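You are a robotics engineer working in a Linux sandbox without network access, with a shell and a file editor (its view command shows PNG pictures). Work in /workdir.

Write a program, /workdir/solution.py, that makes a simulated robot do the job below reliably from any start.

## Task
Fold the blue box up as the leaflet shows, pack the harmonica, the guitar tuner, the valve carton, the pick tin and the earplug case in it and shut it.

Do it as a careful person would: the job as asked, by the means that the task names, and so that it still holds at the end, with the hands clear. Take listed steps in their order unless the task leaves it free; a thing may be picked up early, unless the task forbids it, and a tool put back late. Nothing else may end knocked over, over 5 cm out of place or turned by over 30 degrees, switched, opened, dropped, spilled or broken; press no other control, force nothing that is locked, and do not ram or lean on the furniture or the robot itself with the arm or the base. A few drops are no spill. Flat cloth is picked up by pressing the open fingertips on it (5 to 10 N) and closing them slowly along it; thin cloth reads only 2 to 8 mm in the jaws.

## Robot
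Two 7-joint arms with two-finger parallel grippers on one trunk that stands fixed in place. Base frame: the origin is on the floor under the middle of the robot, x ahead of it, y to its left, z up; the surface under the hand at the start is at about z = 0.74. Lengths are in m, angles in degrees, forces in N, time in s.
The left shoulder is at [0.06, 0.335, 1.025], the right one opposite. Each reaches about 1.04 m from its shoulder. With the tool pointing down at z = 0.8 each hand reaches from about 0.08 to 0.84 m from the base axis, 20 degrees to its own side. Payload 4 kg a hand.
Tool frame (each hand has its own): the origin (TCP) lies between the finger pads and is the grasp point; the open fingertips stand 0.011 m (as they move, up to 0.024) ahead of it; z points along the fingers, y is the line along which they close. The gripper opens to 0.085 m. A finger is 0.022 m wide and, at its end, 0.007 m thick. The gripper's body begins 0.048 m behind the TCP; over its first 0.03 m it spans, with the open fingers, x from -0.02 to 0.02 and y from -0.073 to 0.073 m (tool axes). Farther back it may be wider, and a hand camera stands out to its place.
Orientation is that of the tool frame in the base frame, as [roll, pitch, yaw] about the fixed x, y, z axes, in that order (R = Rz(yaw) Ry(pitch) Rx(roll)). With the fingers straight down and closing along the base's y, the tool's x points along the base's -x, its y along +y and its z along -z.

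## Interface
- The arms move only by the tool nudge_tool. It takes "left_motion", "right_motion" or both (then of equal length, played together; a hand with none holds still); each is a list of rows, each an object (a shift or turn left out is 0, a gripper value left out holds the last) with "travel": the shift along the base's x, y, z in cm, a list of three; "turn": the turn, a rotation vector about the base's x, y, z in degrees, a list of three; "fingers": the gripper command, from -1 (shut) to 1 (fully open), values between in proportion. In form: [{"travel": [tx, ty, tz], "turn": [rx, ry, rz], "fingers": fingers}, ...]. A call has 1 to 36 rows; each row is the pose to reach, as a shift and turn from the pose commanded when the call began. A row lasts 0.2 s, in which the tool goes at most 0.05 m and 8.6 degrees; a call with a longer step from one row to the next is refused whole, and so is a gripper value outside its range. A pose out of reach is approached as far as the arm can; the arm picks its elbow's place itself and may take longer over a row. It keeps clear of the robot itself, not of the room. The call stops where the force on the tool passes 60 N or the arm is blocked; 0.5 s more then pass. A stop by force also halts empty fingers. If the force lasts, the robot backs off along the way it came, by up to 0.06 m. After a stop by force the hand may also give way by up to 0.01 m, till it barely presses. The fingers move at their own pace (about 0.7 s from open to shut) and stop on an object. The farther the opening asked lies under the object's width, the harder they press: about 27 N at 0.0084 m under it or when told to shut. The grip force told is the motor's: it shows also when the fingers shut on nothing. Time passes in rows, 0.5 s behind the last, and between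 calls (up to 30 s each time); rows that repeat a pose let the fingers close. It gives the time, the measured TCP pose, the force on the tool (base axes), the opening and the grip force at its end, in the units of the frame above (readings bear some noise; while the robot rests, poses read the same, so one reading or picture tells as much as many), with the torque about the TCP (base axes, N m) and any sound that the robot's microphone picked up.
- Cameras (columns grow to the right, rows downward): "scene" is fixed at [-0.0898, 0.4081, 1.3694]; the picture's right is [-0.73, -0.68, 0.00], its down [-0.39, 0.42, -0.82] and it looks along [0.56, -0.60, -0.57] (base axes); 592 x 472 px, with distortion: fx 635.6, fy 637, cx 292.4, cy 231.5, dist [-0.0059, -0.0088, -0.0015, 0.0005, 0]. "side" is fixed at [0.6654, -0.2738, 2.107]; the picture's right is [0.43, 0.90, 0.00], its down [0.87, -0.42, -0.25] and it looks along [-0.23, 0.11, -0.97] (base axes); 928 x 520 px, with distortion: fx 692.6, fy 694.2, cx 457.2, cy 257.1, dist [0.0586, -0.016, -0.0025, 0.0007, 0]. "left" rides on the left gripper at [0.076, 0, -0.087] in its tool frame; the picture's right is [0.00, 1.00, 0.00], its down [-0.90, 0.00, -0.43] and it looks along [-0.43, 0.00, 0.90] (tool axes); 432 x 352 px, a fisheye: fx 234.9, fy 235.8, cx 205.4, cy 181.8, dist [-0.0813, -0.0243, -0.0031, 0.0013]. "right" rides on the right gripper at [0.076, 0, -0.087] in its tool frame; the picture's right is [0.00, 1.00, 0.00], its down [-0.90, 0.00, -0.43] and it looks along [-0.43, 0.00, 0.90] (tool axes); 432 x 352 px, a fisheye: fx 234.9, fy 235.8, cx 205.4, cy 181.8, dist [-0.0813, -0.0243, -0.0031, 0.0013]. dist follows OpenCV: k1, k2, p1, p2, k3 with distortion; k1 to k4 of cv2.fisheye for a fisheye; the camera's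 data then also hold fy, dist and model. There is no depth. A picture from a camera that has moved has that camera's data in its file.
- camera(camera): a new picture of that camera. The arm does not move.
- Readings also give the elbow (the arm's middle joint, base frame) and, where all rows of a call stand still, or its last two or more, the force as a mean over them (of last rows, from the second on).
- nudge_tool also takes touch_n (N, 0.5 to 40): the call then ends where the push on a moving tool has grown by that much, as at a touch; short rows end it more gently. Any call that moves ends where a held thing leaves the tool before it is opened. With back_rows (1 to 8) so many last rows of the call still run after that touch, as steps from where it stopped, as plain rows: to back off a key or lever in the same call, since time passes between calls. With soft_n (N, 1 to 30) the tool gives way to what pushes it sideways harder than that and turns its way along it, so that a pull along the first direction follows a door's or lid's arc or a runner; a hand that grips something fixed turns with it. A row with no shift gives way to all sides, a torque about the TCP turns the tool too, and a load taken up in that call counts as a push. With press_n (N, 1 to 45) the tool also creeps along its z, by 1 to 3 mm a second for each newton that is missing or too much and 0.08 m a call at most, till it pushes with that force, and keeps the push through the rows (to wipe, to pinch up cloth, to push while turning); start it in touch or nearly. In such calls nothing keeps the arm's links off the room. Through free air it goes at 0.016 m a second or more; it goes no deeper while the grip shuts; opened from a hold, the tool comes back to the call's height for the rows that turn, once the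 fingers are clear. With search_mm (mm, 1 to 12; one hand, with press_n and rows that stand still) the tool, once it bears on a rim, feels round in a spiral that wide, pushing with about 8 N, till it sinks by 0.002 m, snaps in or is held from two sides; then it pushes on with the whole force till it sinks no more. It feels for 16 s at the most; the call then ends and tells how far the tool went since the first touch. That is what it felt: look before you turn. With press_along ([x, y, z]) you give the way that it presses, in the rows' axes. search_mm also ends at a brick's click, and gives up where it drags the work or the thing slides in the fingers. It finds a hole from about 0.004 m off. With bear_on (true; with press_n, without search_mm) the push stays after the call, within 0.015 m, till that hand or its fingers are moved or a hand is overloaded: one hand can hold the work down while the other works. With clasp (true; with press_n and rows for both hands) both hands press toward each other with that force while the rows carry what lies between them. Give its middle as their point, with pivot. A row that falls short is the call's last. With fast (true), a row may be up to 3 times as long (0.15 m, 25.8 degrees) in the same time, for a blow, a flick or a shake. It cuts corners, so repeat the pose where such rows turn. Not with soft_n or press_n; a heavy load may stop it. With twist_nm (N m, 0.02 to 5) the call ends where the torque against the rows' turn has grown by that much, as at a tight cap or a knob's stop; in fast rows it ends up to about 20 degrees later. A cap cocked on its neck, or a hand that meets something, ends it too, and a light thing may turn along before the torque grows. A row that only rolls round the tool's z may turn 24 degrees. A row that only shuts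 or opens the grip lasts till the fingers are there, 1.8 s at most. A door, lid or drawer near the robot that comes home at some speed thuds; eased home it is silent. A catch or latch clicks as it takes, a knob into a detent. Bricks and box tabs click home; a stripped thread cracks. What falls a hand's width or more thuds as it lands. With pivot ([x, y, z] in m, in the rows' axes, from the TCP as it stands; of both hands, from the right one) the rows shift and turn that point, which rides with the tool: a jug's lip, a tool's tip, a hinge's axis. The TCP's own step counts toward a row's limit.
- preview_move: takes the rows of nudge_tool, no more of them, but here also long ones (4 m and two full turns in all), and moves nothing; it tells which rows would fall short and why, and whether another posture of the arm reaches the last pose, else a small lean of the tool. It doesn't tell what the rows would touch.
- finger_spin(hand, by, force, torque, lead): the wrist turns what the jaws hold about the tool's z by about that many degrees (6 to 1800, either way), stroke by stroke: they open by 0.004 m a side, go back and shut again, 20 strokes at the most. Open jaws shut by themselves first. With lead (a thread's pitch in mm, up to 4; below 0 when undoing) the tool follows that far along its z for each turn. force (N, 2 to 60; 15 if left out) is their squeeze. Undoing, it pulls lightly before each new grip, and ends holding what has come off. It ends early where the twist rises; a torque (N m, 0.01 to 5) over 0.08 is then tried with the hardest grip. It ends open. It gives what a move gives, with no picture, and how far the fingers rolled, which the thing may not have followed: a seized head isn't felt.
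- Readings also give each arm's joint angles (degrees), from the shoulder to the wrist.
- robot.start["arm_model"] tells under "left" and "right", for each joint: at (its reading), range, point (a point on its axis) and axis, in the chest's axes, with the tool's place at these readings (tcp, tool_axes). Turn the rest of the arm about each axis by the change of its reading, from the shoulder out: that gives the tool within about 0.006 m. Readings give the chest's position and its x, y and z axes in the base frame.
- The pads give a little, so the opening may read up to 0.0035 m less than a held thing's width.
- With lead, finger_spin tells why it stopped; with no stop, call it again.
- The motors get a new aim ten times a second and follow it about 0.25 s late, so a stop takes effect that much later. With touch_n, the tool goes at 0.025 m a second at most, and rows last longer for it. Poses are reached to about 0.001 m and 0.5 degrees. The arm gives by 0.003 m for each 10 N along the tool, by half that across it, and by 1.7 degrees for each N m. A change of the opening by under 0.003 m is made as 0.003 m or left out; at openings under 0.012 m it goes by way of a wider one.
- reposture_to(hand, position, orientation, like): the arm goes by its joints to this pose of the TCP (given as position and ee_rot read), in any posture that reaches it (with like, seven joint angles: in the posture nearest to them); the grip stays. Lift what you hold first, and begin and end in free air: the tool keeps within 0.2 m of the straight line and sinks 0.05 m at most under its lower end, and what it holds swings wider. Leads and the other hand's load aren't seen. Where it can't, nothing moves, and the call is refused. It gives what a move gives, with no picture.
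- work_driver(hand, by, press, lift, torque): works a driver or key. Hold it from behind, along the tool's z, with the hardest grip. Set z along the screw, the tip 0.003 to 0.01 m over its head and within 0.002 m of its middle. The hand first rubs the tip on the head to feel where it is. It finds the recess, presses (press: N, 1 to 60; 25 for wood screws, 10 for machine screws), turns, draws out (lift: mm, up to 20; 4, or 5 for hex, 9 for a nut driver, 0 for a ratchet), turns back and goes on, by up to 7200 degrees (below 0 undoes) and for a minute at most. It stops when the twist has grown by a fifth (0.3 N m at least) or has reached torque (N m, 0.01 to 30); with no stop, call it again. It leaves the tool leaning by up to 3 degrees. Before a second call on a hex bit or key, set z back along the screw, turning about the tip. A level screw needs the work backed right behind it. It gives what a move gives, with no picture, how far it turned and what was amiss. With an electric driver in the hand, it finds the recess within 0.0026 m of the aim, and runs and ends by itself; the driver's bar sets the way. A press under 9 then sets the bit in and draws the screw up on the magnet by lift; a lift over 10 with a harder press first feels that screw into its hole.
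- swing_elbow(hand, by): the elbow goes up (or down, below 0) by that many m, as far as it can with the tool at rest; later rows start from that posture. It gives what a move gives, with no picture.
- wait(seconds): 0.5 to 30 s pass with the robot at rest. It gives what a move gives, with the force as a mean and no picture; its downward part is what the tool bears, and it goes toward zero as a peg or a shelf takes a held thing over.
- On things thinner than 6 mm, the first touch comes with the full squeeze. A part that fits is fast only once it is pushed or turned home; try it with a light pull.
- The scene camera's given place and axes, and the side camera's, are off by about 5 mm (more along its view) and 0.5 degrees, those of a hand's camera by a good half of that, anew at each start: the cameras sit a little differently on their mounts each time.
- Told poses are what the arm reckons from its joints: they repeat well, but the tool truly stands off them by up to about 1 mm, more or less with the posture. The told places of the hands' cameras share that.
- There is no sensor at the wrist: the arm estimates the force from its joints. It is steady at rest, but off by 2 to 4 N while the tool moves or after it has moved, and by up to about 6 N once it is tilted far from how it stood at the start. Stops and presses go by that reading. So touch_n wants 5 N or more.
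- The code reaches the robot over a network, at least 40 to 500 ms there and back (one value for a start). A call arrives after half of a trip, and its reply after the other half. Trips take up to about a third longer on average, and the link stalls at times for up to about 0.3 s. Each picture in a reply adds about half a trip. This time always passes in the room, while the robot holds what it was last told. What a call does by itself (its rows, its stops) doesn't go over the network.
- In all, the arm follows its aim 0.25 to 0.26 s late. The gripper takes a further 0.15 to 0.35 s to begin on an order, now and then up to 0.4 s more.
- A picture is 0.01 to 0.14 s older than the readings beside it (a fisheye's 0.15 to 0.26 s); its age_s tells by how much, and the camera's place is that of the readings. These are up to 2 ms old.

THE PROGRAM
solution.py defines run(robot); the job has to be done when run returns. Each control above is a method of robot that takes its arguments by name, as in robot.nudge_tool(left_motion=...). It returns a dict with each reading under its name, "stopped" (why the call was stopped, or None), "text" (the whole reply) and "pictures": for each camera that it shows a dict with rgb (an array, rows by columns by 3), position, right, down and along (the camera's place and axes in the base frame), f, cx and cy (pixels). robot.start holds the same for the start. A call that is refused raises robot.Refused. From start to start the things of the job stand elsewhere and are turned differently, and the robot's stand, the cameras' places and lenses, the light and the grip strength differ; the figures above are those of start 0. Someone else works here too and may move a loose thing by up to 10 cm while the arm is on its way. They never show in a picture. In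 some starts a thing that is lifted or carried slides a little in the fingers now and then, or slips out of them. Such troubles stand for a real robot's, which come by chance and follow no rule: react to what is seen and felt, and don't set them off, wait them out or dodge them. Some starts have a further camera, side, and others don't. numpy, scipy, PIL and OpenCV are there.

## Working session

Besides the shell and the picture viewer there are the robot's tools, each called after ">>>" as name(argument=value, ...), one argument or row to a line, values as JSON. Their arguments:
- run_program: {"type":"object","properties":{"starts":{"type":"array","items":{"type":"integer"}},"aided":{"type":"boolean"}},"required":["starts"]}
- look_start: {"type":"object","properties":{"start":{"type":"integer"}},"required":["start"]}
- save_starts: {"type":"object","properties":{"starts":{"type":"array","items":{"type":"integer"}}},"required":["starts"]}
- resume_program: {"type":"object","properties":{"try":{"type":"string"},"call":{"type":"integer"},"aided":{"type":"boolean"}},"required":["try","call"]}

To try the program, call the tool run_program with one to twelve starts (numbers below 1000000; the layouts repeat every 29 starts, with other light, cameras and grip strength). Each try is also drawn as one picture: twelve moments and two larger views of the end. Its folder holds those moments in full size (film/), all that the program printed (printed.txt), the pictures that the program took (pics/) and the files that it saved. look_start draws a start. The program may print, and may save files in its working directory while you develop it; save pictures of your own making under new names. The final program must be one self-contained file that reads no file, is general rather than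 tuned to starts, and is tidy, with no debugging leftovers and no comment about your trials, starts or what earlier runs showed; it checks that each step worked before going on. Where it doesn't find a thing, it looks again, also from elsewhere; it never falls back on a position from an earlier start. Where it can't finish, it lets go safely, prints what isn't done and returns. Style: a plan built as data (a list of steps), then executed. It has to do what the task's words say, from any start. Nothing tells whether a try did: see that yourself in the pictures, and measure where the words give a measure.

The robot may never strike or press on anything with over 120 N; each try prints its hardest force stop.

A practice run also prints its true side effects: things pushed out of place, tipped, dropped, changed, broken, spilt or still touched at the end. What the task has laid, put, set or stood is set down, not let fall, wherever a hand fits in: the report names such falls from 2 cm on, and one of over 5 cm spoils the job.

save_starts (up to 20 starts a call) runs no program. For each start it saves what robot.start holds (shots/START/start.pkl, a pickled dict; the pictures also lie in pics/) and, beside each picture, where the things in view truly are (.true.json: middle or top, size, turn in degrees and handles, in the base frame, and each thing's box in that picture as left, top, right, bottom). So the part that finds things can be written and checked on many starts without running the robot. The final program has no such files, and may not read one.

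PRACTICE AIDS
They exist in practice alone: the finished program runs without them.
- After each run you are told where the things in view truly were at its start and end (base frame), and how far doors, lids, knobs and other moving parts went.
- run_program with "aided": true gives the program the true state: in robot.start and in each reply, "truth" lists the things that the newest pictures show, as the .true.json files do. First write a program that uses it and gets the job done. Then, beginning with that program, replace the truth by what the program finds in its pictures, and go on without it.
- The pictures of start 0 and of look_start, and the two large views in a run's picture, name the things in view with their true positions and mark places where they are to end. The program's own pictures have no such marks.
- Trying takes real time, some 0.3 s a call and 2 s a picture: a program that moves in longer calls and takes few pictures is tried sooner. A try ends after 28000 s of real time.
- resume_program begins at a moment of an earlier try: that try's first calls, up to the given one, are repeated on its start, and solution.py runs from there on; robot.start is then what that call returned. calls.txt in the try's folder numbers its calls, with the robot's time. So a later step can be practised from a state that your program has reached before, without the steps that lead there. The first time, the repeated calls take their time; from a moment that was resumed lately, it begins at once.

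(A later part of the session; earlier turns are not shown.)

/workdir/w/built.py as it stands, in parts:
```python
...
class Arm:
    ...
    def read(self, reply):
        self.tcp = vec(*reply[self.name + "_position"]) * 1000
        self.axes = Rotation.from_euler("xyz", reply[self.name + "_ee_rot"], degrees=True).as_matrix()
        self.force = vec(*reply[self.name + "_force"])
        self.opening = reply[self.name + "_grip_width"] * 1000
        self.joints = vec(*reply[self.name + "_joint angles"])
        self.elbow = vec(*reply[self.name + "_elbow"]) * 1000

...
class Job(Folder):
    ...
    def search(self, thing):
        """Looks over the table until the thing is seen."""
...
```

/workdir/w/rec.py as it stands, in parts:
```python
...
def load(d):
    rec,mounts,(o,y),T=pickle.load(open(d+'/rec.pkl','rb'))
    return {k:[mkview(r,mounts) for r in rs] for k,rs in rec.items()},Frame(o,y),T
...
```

```bash
cd /workdir/w; cat > t39.py <<'E'
import pickle,sys,numpy as np
np.set_printoptions(precision=1,suppress=True,linewidth=200)
L=pickle.load(open('/workdir/runs/%s/log.pkl'%sys.argv[1],'rb'))
t0,t1=float(sys.argv[2]),float(sys.argv[3])
for name,kw,o,aims in L:
    if t0<=o['t']<=t1:
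        b=[x for x in o.get('truth',[]) if x['name']=='blue box']
        print(f"{o['t']:.1f}",name[:5],[k[0] for k in kw if 'motion' in k],'R',np.array(o['right_position'])*1000,np.array(o['right_force']).round().astype(int),'L',np.array(o['left_position'])*1000,np.array(o['left_force']).round().astype(int),f"w{o['left_grip_width']*1000:.1f} g{o['left_gripper_force']:.0f}",(np.array(b[0]['centre'])*1000).astype(int) if b else '',b[0]['tilt'] if b else '', (o['stopped'] or '')[:20])
E
python t39.py 077_start210 625 700; grep -l "held thing left" ../runs/06[0-9]_start*/log.txt ../runs/07*/log.txt | while read f; do echo $f $(awk '/^--/{s=$2} /^!! .*held thing left/{printf "%s ", s}' $f); done
```

```text
627.1 nudge ['l'] R [ 470.4 -193.9  774.1] [-1  1  0] L [462.7 -22.2 819.5] [-1  0  0] w85.1 g0 [ 469 -154  741] 0 
629.2 nudge ['r'] R [ 470.5 -194.   764.5] [ 0 -1 37] L [462.4 -22.  819.8] [-1  0  0] w85.1 g0 [ 469 -154  741] 0 
630.8 nudge ['l'] R [ 470.5 -194.   764.4] [ 0 -1 37] L [463.7 -46.2 795.2] [-1  0  0] w85.1 g0 [ 469 -154  741] 0 
632.9 nudge ['l'] R [ 470.5 -193.9  764.4] [ 0 -1 37] L [465.6 -91.8 817. ] [-4  3  0] w85.1 g0 [ 469 -154  741] 0 
634.8 nudge ['l'] R [ 470.5 -194.   764.4] [ 0 -1 37] L [464.8 -76.8 810.2] [ 0  3 -2] w45.1 g2 [ 469 -154  741] 0 
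636.8 nudge ['l'] R [ 470.5 -194.   764.4] [ 0 -1 37] L [464.6 -79.8 807.4] [-2  6 -1] w40.7 g3 [ 469 -154  741] 0 
638.9 nudge ['l'] R [ 470.7 -195.1  765.6] [-3 -2  4] L [465.6 -83.4 805.7] [-1  1  1] w34.1 g0 [ 470 -159  741] 0 stopped in row 2 (le
641.3 nudge ['l'] R [ 471.1 -195.   765.7] [-2 -1  5] L [449.6  66.8 961. ] [-1  0  0] w0.0 g28 [ 470 -159  741] 0 
643.8 nudge ['r'] R [ 461.4 -222.9  983.4] [1 0 0] L [449.7  66.9 961.1] [ 0  1 -1] w0.0 g28 [ 470 -159  741] 0 
645.3 wait [] R [ 461.6 -223.   983.3] [1 0 0] L [449.7  66.9 961.1] [ 0  0 -1] w0.0 g26 [ 470 -159  741] 0 
647.3 wait [] R [ 461.6 -223.   983.4] [1 0 0] L [449.7  66.9 961.1] [ 0  1 -1] w0.0 g27 [ 470 -159  741] 0 
652.1 nudge ['r'] R [ 470.5 -195.8  773.4] [-2  0  0] L [449.7  66.9 961.1] [ 0  0 -1] w0.0 g27 [ 470 -159  741] 0 
654.3 nudge ['l'] R [ 470.5 -195.9  773.8] [-2  0  0] L [463.7 -28.2 826.6] [-1  0  2] w85.1 g0 [ 470 -159  741] 0 
656.6 nudge ['r'] R [ 470.8 -196.2  764.5] [-1 -1 40] L [463.4 -28.1 827. ] [-1  0  2] w85.1 g0 [ 470 -159  741] 0 
658.8 nudge ['l'] R [ 470.8 -196.2  764.5] [-1 -1 40] L [465.7 -53.  802.3] [-2  0  1] w85.1 g0 [ 470 -159  741] 0 
660.8 nudge ['l'] R [ 470.8 -196.2  764.5] [-1 -1 40] L [467.4 -95.4 816.4] [ 0  3 -2] w85.1 g0 [ 470 -159  741] 0 
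662.5 nudge ['l'] R [ 470.8 -196.2  764.5] [-1 -1 40] L [466.3 -79.7 809.2] [-2  2 -1] w45.1 g2 [ 470 -159  741] 0 
664.3 nudge ['l'] R [ 470.8 -196.2  764.5] [-1 -1 40] L [466.7 -83.8 807.7] [-1  4  0] w41.6 g2 [ 470 -159  741] 0 
666.1 nudge ['l'] R [ 470.8 -196.2  764.5] [-1 -1 40] L [467.3 -86.2 804.9] [-2  6  4] w34.8 g2 [ 470 -159  741] 0 
668.0 nudge ['l'] R [ 471.6 -197.4  765.9] [-4 -1  4] L [468.6 -86.  799. ] [ 0  2 -1] w25.5 g4 [ 470 -160  741] 0 stopped in row 2 (le
671.2 nudge ['l'] R [ 471.6 -196.9  765.9] [-3 -1  5] L [449.   63.5 961.6] [0 1 0] w0.0 g27 [ 470 -159  741] 0 
673.7 nudge ['r'] R [ 462.1 -226.   982.8] [-1  1 -2] L [449.1  63.4 961.6] [0 0 1] w0.0 g27 [ 470 -159  741] 0 
675.2 wait [] R [ 462.2 -226.   982.5] [-1  1 -2] L [449.1  63.4 961.7] [0 0 1] w0.0 g27 [ 470 -159  741] 0 
677.2 wait [] R [ 462.1 -226.   982.5] [-1  1 -2] L [449.1  63.4 961.7] [0 0 1] w0.0 g28 [ 470 -159  741] 0 
682.0 nudge ['r'] R [ 470.  -197.6  773.1] [-2  0 -1] L [449.1  63.4 961.7] [0 0 0] w0.0 g28 [ 470 -159  741] 0 
684.2 nudge ['l'] R [ 470.3 -197.5  773.5] [-1  0 -1] L [463.  -27.9 826.4] [-1 -1  1] w85.1 g0 [ 470 -159  741] 0 
686.4 nudge ['r'] R [ 470.3 -197.5  764.7] [ 0 -1 39] L [462.8 -28.2 825.9] [-1 -1  1] w85.1 g0 [ 470 -159  741] 0 
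687.9 nudge ['l'] R [ 470.3 -197.5  764.7] [-1 -1 40] L [464.  -52.9 801.8] [-1  0  1] w85.1 g0 [ 470 -159  741] 0 
689.8 nudge ['l'] R [ 470.3 -197.5  764.7] [-1 -1 40] L [465.4 -95.6 817.2] [1 2 0] w85.1 g0 [ 470 -159  741] 0 
691.5 nudge ['l'] R [ 470.3 -197.5  764.7] [-1 -1 39] L [464.7 -80.  809.8] [0 3 0] w44.4 g1 [ 470 -159  741] 0 
693.0 nudge ['l'] R [ 470.3 -197.5  764.7] [ 0 -1 39] L [464.6 -83.5 808.1] [-1  4  1] w41.1 g2 [ 470 -159  741] 0 
694.8 nudge ['l'] R [ 470.3 -197.5  764.7] [-1 -1 39] L [465.4 -86.6 804.6] [-1  5  4] w35.2 g3 [ 470 -159  741] 0 
696.6 nudge ['l'] R [ 470.3 -197.5  764.7] [ 0 -1 39] L [465.5 -86.5 799.5] [-1  7  9] w26.4 g4 [ 470 -159  741] 0 
698.4 nudge ['l'] R [ 470.3 -197.5  764.7] [ 0 -1 39] L [465.4 -84.6 798.1] [-1  6 14] w22.9 g23 [ 470 -159  741] 0 
../runs/061_start96/log.txt 24
../runs/062_start91/log.txt 25
../runs/063_start51/log.txt 15
../runs/074_start210/log.txt 15 15 15
../runs/077_start210/log.txt 15 15 15
../runs/077_start213/log.txt 26
```

```bash
cd /workdir/w; cat > t40.py <<'E'
import glob,re,sys
for r in sys.argv[1:]:
  for d in sorted(glob.glob('/workdir/runs/%s_start*'%r)):
    try: L=open(d+'/log.txt').read()
    except: continue
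    m=re.search(r'^-- 15 .*?^== 15[^\n]*',L,re.S|re.M)
    if not m: continue
    o=[];Lp=''
    for l in m.group(0).split('\n'):
        k=re.search(r'R\[\s*(\S+)\s+(\S+)\s+(\S+?)\s*\] F\[\s*(\S+)\s+(\S+)\s+(\S+?)\s*\].*?box\[\s*(\S+)\s+(\S+?)\s*\]',l)
        if k and float(k.group(1))>55 and float(k.group(3))<70:
            if not Lp:
                q=re.search(r'L\[\s*(\S+)\s+(\S+)\s+(\S+?)\s*\]',l); Lp=q and 'Ly%s z%s'%q.groups()[1:]
            o.append("y%s z%s F%s,%s b%s"%(k.group(2),k.group(3),k.group(5),k.group(6),k.group(8))+(' CLICK' if 'click' in l else ''))
    if o: print(d.split('/')[-1],Lp,len(o),' | '.join([o[0],o[len(o)//2],o[-1]]))
E
python t40.py 06 063 065 074 077
```

```text
063_start30 Ly-78.2 z25.9 12 y-79.7 z62.3 F0,2 b-0.1 | y-80.8 z59.7 F5,31 b-0.1 | y-81.3 z56.1 F9,49 b-1.2
063_start42 Ly-78.3 z25.4 12 y-80.7 z62.3 F1,3 b-0.4 | y-81.4 z59.7 F5,32 b-0.4 | y-81.9 z55.9 F8,49 b-1.4
063_start44 Ly-79. z26. 12 y-80.9 z62.7 F-1,0 b0.1 | y-82.5 z60.1 F4,28 b-1. | y-82.8 z57.2 F8,49 b-1.
063_start46 Ly-77.6 z26.9 12 y-79.1 z62.8 F3,1 b1.5 | y-80.4 z60.1 F8,27 b0.5 | y-81.2 z57.2 F12,51 b0.4
063_start50 Ly-77.9 z25.5 12 y-80.5 z62.7 F0,2 b-0.3 | y-81.2 z60.1 F5,30 b-0.3 | y-81.3 z56.7 F11,49 b-0.4
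063_start51 Ly-78.7 z24.8 11 y-80.3 z61.6 F-1,3 b-0.5 | y-81.5 z59.6 F6,28 b-0.5 | y-81.6 z56.1 F8,50 b-1.5
063_start54 Ly-77.7 z26.8 12 y-80.5 z62.7 F-1,0 b0.1 | y-81.6 z60.4 F7,30 b0.1 | y-82.5 z57. F9,50 b0.1
063_start57 Ly-78.2 z28.3 12 y-79.8 z63.2 F1,1 b-0. | y-80.9 z60.4 F6,30 b-0. | y-82.6 z57.1 F10,51 b-1.1
063_start74 Ly-78. z26.3 12 y-80.6 z62.5 F2,2 b-0.3 | y-81.2 z59.8 F6,28 b-0.3 | y-81.5 z56.3 F11,50 b-0.3
063_start76 Ly-77.9 z27. 12 y-79.3 z62.3 F0,3 b0.5 | y-80.8 z60. F3,32 b0.5 | y-81.3 z56.3 F7,51 b-0.5
063_start77 Ly-77.5 z25.4 11 y-79.4 z61.9 F-1,3 b0.5 | y-80.4 z60.3 F3,25 b0.5 | y-80.9 z56.9 F10,49 b0.5
065_start31 Ly-78.3 z25.2 12 y-80. z62.8 F2,0 b0.5 | y-81.3 z60.3 F7,30 b0.5 | y-81.4 z56.9 F10,48 b-0.5
065_start33 Ly-75.6 z29.3 12 y-78.3 z62.3 F0,1 b2.9 | y-79.6 z60.4 F4,32 b1.9 | y-80.5 z56.7 F8,49 b0.9
065_start37 Ly-78.3 z27.7 11 y-81.4 z62.4 F3,1 b0.9 | y-81.8 z60.8 F8,29 b-0.1 | y-82.8 z58.4 F13,51 b-0.1
065_start43 Ly-77.7 z27. 12 y-79.5 z62.6 F4,2 b0.9 | y-81.1 z60.2 F10,35 b-0.1 | y-82.4 z56.6 F12,52 b-0.2
065_start78 Ly-77.4 z23. 12 y-80.7 z62.5 F1,0 b1. | y-81.3 z59.7 F9,30 b0. | y-82.2 z56.7 F13,48 b0.
065_start84 Ly-79.7 z25.1 12 y-80.5 z61.6 F0,0 b-1.2 | y-81.6 z59.5 F6,29 b-1.2 | y-82.1 z56.3 F10,49 b-2.2
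074_start203 Ly-76.4 z28.1 12 y-79.8 z62.3 F3,6 b1.9 | y-80.8 z60.7 F7,33 b1.9 | y-81.8 z57. F10,51 b0.9
074_start208 Ly-78.8 z26.5 11 y-80.9 z63.4 F0,4 b0.1 | y-81.9 z60.7 F6,27 b-0.9 | y-82.9 z58.5 F9,50 b-0.9
074_start210 Ly-78.1 z30.3 20 y-82.9 z60.8 F-1,0 b1.8 | y-82.7 z57.9 F12,52 b0.7 | y-83.5 z55.4 F12,50 b-1.3
077_start207 Ly-77.5 z27.1 11 y-81.3 z62.6 F1,2 b1.2 | y-81.9 z61.6 F5,27 b1.2 | y-82.6 z58.5 F10,48 b1.2
077_start209 Ly-78.8 z26.5 12 y-80.3 z62. F2,0 b-0.2 | y-81.7 z60.2 F6,33 b-0.2 | y-82.5 z56.5 F11,52 b-2.2
077_start210 Ly-79.2 z27.8 21 y-84.5 z63.1 F1,8 b3.2 | y-93.1 z50.2 F-6,28 b4.2 | y-100.3 z29.7 F-12,47 b7.3
077_start212 Ly-76.7 z29.1 12 y-79. z62.3 F3,2 b1.3 | y-80.2 z59.4 F8,30 b0.3 | y-81.2 z57. F11,49 b0.3
077_start213 Ly-78.7 z28.8 11 y-82. z62.2 F1,4 b-0.6 | y-82.8 z61. F5,29 b-0.6 | y-84.1 z57.6 F10,49 b-1.6
077_start214 Ly-76.7 z27.5 12 y-78.9 z62.4 F-1,4 b2.2 | y-80.1 z60.4 F5,30 b1.2 | y-81. z56.8 F12,52 b1.1
```

```bash
cd /workdir/w; wc -l m*.py; cat m5_fold.py
```

```text
  323 m1_rig.py
  384 m2_vision.py
   90 m3_things.py
  227 m4_job.py
  276 m5_fold.py
  205 m6_pack.py
  101 m7_plan.py
   15 mont.py
 1621 total


# ---------------------------------------------------------------------------- folding

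# crease: the middle of the crease on the table, the way its panel lies, the panel's length, the pushing tool's heading
FLAPS = {"near side": (vec(96.6, 0, 0), X, 53.0, X), "far side": (vec(-96.6, 0, 0), -X, 53.0, X),
         "near wing": (vec(92, 226, 0), X, 44.5, -X), "far wing": (vec(-92, 226, 0), -X, 44.5, -X),
         "flap": (vec(0, 288, 0), Y, 44.5, Y)}
# The pictures that calibrate a camera: the y looked at, the tool's heading and the camera's height.
SURVEY = {RIGHT: ((0, Y, 260), (70, X, 330), (200, -Y, 330), (70, -X, 330)),
          LEFT: ((-60, X, 330), (-80, Y, 240), (-120, -Y, 300), (-60, -X, 330))}
EASY_PLACE = vec(470, -150)
FRONT_TOOL = upright(Y, (0, -2))
FRONT_HOLD = (0, 30), (0, 25)


class Folder(Bench):
    def __init__(self, robot):
        super().__init__(robot)
        self.obstacles = self.leaflet = None

    def survey(self):
        """Finds the blank, calibrates both hand cameras on it and maps the table around it."""
        for hand, pose in HOME.items():
            self.rig.reposture(hand, *pose)
        glances = []
        for spot in ((500, -250), (420, -120), (600, -300), (400, -330)):
            glances.append(self.view_of(RIGHT, vec(*spot, 0), Y, 400))
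            box = fit_box(glances, search_box(glances, {}, range(0, 360, 6)), {})[0]
            if glances[-1].outline_error(box, {}) < 0.25:
                break
        else:
            raise Failed("the blank is not in sight")
        self.box = box
        seen = {}
        for hand in (RIGHT, LEFT):
            seen[hand] = [self.view_of(hand, vec(0, y, 0), heading, height) for y, heading, height in SURVEY[hand]]
            self.rig.wood_hues[hand][:] = wood_hue(seen[hand], self.box)
            if hand == RIGHT:
                self.hover(RIGHT, *RIGHT_ASIDE)
        views = seen[RIGHT] + seen[LEFT]
        self.box = fit_box(views, self.box, {}, mounts=list(self.rig.mounts.values()), blurs=(4, 2, 1, 1, 0.5, 0.5))[0]
        self.obstacles = map_table(glances + views, self.box)
        self.leaflet = find_leaflet(self.obstacles)
        self.rig.wall = table_end(self.obstacles, self.box)

    def roomy_place(self, zones, reaches):
        """Where the zones lie on bare table and the hands reach their poses (hand, tip, lean) with ease."""
        poses = [(self.arms[hand], vec(*tip), upright(X, lean)) for hand, tip, lean in reaches]

        def strain(frame):
            short = [arm.overreach(frame.world(tip), frame.axes @ axes) / 9 for arm, tip, axes in poses]
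            return np.sum(np.square([*(frame.origin[:2] - EASY_PLACE) / 70, (frame.yaw - 182) / 6, *short]))
        return best_place(self.obstacles, zones, strain, self.box)

    def slide(self, zones, reaches):
        """Takes the box by its near side and slides it to where the hands have room."""
        goal = self.roomy_place(zones, reaches)
        shift, yaw = self.box.local(goal.origin), wrap(goal.yaw - self.box.yaw)
        if np.linalg.norm(shift) < 5 and abs(yaw) < 1.5:
            return
        grip = vec(96.6, 0, 24)
        parts = np.linspace(0, 1, 3 + int(abs(yaw) / 3))
        tips = [turn(Z, yaw * part) @ grip + shift * part for part in parts]
        axes = self.reachable(RIGHT, tips, upright(-Y), about=X)
        self.go(RIGHT, self.over(RIGHT, grip, axes, opening=44.0))
        self.go(RIGHT, [(None, None, 0.0)] * 4)
        self.go(RIGHT, [(tip, turn(Z, yaw * part) @ axes) for tip, part in zip(tips, parts)], step=10)
        self.box = goal
        self.go(RIGHT, [(None, None, 24.0)] * 3)

    def set_crease(self, hand, crease, axes):
        """Lifts a flat panel a little by friction on its cut edge, so that the finger can then get under that edge.

        The holding hand leans against the push. As far as it yields, the card has moved with it.
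        """
        hinge, out, length, _ = FLAPS[crease]
        holder, held = OTHER[hand], self.tip(OTHER[hand])

        def press(force):
            self.box = self.box.moved(self.tip(holder) - held)
            return self.press_edge(hand, hinge + out * length, out, force)
        self.go(holder, [(self.aim(holder) + self.give(holder, out * 8),)])
        for _ in range(4):
            strain, idle = press(16.0)
            arc = [hinge + length * (out * cos(a) + Z * sin(a)) + strain for a in (8, 16, 24, 32)]
            self.push_through(hand, arc, axes, out, 9)
            lifted = (self.force(hand) - idle) @ out > 4.0
            self.go(hand, [(self.tip(hand) + out * 18,)])
            if lifted:
                break
        return press(8.0)[0]

    def fold_panel(self, crease, hand, hold, angle, seconds):
        """Folds a panel up from the table to the angle and keeps it there, for the crease to take it."""
        hinge, out, length, heading = FLAPS[crease]
        camera = self.box.world(hinge + out * length + heading * CAMERA_FROM_TIP[0])
        if np.linalg.norm((camera - self.arms[OTHER[hand]].shoulder)[:2]) < SHOULDER_ROOM:
            heading = -heading
        stroke = [hinge + out * (length + 22), hinge + Z * length, hinge - out * 30]
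        axes, start = self.reachable(hand, stroke, upright(heading, out[:2] * 2), about=out), self.angle(crease)
        self.take_places(hand, corner_pose(hinge + out * (length + 7) + Z * 8, axes, out), *hold)
        strain = self.set_crease(hand, crease, axes) if start < 18 else -3 * out
        lift = [hinge + length * (out * cos(a) + Z * (sin(a) - sin(10))) + strain * np.interp(a, (25, 60), (1, 0.4))
                for a in (15, 22, 30, 40, 50, 60) if a > min(start - 12, 55)]
        over = [hinge + Z * BOARD / 2 + (length - 12) * (out * cos(a) + Z * sin(a))
                + (BOARD / 2 - 3.5) * (out * sin(a) - Z * cos(a)) for a in np.linspace(90, angle, 6)]
        self.push_through(hand, lift, axes, out, 7)
        self.push_through(hand, over, axes, out, 10)
        self.rig.wait(seconds)
        self.push_through(hand, over[-2::-2] + [hinge + out * 20 + Z * (length + 10)], axes, out, 20)

    def fold_ear(self, sx, sy, hand, hold):
        """Swings an ear of a standing side wall inward.

        At first only the fingertip may touch it, low down: else the wall leans in and the ear digs into the floor.
        """
        hinge, angle = vec(96.6 * sx, 78.2 * sy, 0), 152

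        def pose(a, clear=0.0):
            along, normal = vec(-sx * sin(a), sy * cos(a), 0), vec(sx * cos(a), sy * sin(a), 0)
            facing = turn(Z, sx * sy * np.interp(a, (0, 50, 110), (0, 50, 0))) @ X * sx
            point = hinge + along * np.interp(a, (50, 100), (47, 38)) + Z * np.interp(a, (50, 90), (9, 22))
            axes = upright(-facing, facing[:2] * np.interp(a, (50, 90), (7, 0)))
            axes = self.reachable(hand, point + normal * (12 + clear), axes)
            half = FINGER_HALF_WIDTH * abs(axes[:, 0] @ normal) + FINGER_THICKNESS * abs(axes[:, 1] @ normal)
            return point + normal * (BOARD / 2 + half + clear), axes
        outside, axes = pose(0, 38)
        self.take_places(hand, (outside + Z * 38, axes), *hold)
        self.go(hand, [pose(0, 24)] + [pose(a) for a in np.linspace(0, angle, 16)], step=14)
        self.rig.wait(8)
        self.go(hand, [pose(a) for a in (130, 110, 90)] + [pose(90, 18), (pose(90, 18)[0] + Z * 55,)], step=25)

    def right_side(self, sx, hand, hold):
        """Pushes a side wall upright again, which folding its ears has bent outward."""
        points = [vec(x * sx, 0, 32) for x in (122, 104, 94, 108)]
        axes = self.reachable(hand, [points[0] + X * sx * 11, points[2]], upright(X), about=X)
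        clear, near, pressed, eased = (corner_pose(point, axes, X * sx) for point in points)
        self.take_places(hand, clear, *hold)
        self.go(hand, [near])
        self.go(hand, [pressed] * 6 + [eased], step=6)

    def push_front(self, points, step):
        self.push_through(LEFT, [vec(0, y, z) for y, z in points], FRONT_TOOL, -Y, step)

    def crease_roll(self):
        """Folds the inner wall back over the flat front wall, so that it stays standing.

        A firm push along the panel keeps the wall top flat: else the crease behind it would give way instead.
        """
        hinge, length = vec(0, -138.5, 0), 54.0
        self.take_places(LEFT, corner_pose(hinge - Y * (length + 7) + Z * 8, FRONT_TOOL, -Y), *FRONT_HOLD)
        if self.angle("inner wall") + self.angle("wall top") < 18:
            strain, _ = self.press_edge(LEFT, hinge - Y * length, -Y, 16.0)
            arc = [hinge + (length - min(a / 4, 6)) * forward(a) + strain for a in range(4, 49, 4)]
            self.push_through(LEFT, arc, FRONT_TOOL, -Y, 4.5)
            self.go(LEFT, [(self.tip(LEFT) - Y * 32,)], step=25)
        self.push_front([(-197.5, 2)], 25)
        self.push_front([(-185, 3), (-177, 15), (-169, 22), (-162, 25)], 8)
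        self.push_front([(-153, 20), (-146, 12)], 6)
        for point in ((-137, 12), (-131, 22), (-126, 25), (-122, 19), (-120, 6)):
            self.push_front([point], 5)
        self.rig.wait(8)
        self.push_front([(-128, 18), (-138, 22), (-152, 20)], 12)

    def raise_front(self):
        """Folds the front wall up by its rolled edge."""
        hinge, length = vec(0, -81.6, 0), 58.5
        self.take_places(LEFT, corner_pose(hinge - Y * (length + 14) + Z * 8, FRONT_TOOL, -Y), *FRONT_HOLD)
        strain, _ = self.press_edge(LEFT, hinge - Y * length, -Y, 11.0)
        for part in ((5, 12, 20), (30, 45), (60, 78)):
            arc = [hinge + np.interp(a, (0, 50), (length, 53)) * forward(a) - Z * np.interp(a, (55, 80), (0, 10))
                   + strain * np.interp(a, (20, 60, 80), (1, 0.3, 0)) for a in part]
            self.push_through(LEFT, arc, FRONT_TOOL, -Y, 6)
        self.rig.wait(6)
        self.push_front([(-140, 30)], 15)

    def roll_front(self):
        """Pinches the inner wall down over the ears, then presses the roll until its tabs click into the floor."""
        hinge, wide = vec(0, -81.6, BOARD / 2), FULL_OPENING * toward(45)
        start = hinge + 50 * forward(np.clip(self.angle("front wall") - 18, 8, 35))
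        back = start + 35 * forward(45)
        self.take_places(LEFT, jaws(back, back + wide), *FRONT_HOLD)
        self.go(LEFT, [jaws(start, start + wide)], step=15)
        rising = [hinge + 38 * forward(a) for a in (45, 60, 75, 88)]
        self.go(LEFT, [jaws(outer, outer + wide) for outer in rising], step=10)
        for height, roll in ((40, 85), (40, 100), (38, 120), (32, 145), (26, 165)):
            self.go(LEFT, [jaws(vec(0, -82.5, height), on_inner_wall(roll, 32))], step=8)
        self.go(LEFT, [(vec(0, -78, 24), upright(-X), 0.0)] * 4, step=8)
        self.rig.wait(6)
        self.go(RIGHT, [(self.tip(RIGHT) + Z * 90,), (vec(68, 0, 95), upright(Y, (0, 32))), (vec(68, -75, 80),)])
        ridge = self.tip(LEFT)[:2] + (70, -2.5)
        self.go(RIGHT, [(vec(*ridge, 72),), (vec(*ridge, 62),)], step=4)
        self.press_roll()
        self.go(RIGHT, [(self.tip(RIGHT) + Z * 20,), (vec(40, 40, 120),)])
        self.go(LEFT, [(self.tip(LEFT), None, FULL_OPENING)] * 4)

    def press_roll(self):
        """Presses the roll down with both hands until its tabs have clicked, and a while longer to flatten its top."""
        pushes, patience = ((RIGHT, vec(0, 1, 5.5), 46), (LEFT, vec(0, 0, 3), 22)), 10
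        self.rig.sounds.clear()
        for _ in range(36):
            lower = {hand: [(self.aim(hand) - self.give(hand, push),)] for hand, push, limit in pushes
                     if self.force(hand)[2] < limit}
            if "click" in " ".join(self.rig.sounds):
                patience = min(patience, 4)
            if not lower:
                self.rig.wait(2)
                patience -= 1
            if not patience or lower and self.attempt(lower, step=3):
                break

    def raise_back(self):
        """Takes the lid by its flap and swings it up, so that the back wall's crease is set."""
        def pose(back, flap, radius=20):
            return on_lid(back, 0, LID) + radius * toward(back + flap), upright(-X, (0, 90 - back - flap))
        start = self.angle("back wall")
        crease = on_lid(start, 0, LID) + Z * 18.4
        self.hover(RIGHT, crease + vec(0, 18, 80), upright(-X), opening=62.0)
        self.above_floor(LEFT, (-20, 35), (0, -42))
        self.bear(LEFT, 20)
        self.go(RIGHT, [(crease + Y * 18,)])
        self.go(RIGHT, [(crease + Y * (w / 2 - w / 7), None, w) for w in (50, 40, 30, 20, 10, 0, 0, 0)])
        rising = {a: pose(a, np.interp(a, (0, 45, 90), (90, 58, 42))) for a in (10, 20, 30, 45, 55, 65, 75, 82, 88)}
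        self.go(RIGHT, [waypoint for a, waypoint in rising.items() if min(start, 44) < a <= 55], step=15)
        self.attempt({RIGHT: [waypoint for a, waypoint in rising.items() if a > 55]}, step=15)
        self.rig.wait(15)
        self.go(RIGHT, [pose(a, 46) for a in (75, 60, 45)], step=20)
        self.go(RIGHT, [(None, None, 30.0)])
        self.go(RIGHT, [pose(45, 46, 70)])

    def tip_lid(self):
        """With the left hand against the front wall, the right one pushes the lid over until it is two thirds shut."""
        def behind_lid(back, lid, clear=0.0):
            lean = np.interp(back + lid, (40, 75), (20, 0))
            if back + lid < 90:
                spot = on_lid(back, lid, LID) + Y * BOARD / 2 - toward(90 - lean) * 22
            else:
                spot = on_lid(back, lid, LID - 22, BOARD / 2)
            return spot + toward(-lean) * (FINGER_HALF_WIDTH + clear), upright(Y, (0, lean))
        back, lid = self.angle("back wall"), self.angle("lid")
        self.go(LEFT, self.over(LEFT, vec(0, -108, 42), upright(-X, (0, -52))) + [(vec(0, -87.5, 42),)])
        self.go(RIGHT, self.over(RIGHT, *behind_lid(back, lid, 32), height=OVER_LID))
        rising = [behind_lid(angle, max(lid, 12)) for angle in (50, 60, 77, 90) if angle > back]
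        self.go(RIGHT, rising + [behind_lid(90, angle) for angle in (20, 30, 45, 58) if angle > min(lid, 50)], step=12)

    def tuck_flap(self, lid):
        """With the right hand behind the back wall, the left bends the flap in and leads it behind the front wall."""
        def before_flap(lid, flap, clear=0.0):
            return on_flap(89, lid, flap, 26) + toward(lid + flap - 1) * clear + vec(0, -4, 3), upright(-X, (0, -35))
        if lid < 62:
            self.tip_lid()
            self.go(LEFT, [(vec(0, -140, 55),), (vec(0, -140, 150),), before_flap(58, 46, 20)])
            self.go(LEFT, [before_flap(58, 46), before_flap(60, 62)], step=6)
        else:
            self.hover(LEFT, vec(0, -125, 90), upright(-X, (0, -35)))
        self.go(RIGHT, [(self.aim(RIGHT) + vec(0, 8, 14),)] + self.over(RIGHT, vec(0, 115, 42), upright(Y), height=130))
        self.go(RIGHT, [(vec(0, 91.5, 42),)], step=6)
        tuck = ((61, 75), (62, 90), (65, 104), (72, 106), (79, 103))
        self.go(LEFT, [before_flap(max(angle, lid), flap) for angle, flap in tuck], step=5)
        self.go(RIGHT, [(vec(0, 99, 42),), (vec(0, 99, 75),)], step=20)

    def shut(self):
        """Tucks the flap in and presses the lid home. The lid would spring open, so one hand always holds it."""
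        lid = self.angle("back wall") + self.angle("lid") - 90
        if lid < 80:
            self.tuck_flap(lid)
        self.go(RIGHT, self.over(RIGHT, vec(0, 10, 82), upright(Y), height=95))
        self.attempt({RIGHT: [(vec(0, 10, z),) for z in (78, 75, 72, 69)],
                      LEFT: [(self.aim(LEFT) - Y * back,) for back in (0, 0, 2, 4)]})
        self.go(LEFT, [(self.aim(LEFT) + vec(0, -30, 4),)], step=8)
        if self.attempt({RIGHT: [(vec(0, 8, 59),)]}, step=3, touch_n=18):
            raise Failed("the lid does not go down")
        self.go(RIGHT, [(vec(0, 7, 54.5),)], step=3)
        self.rig.wait(25)
        self.go(RIGHT, [(vec(0, 7, 62),), (vec(0, 7, 80),)], step=6)
```

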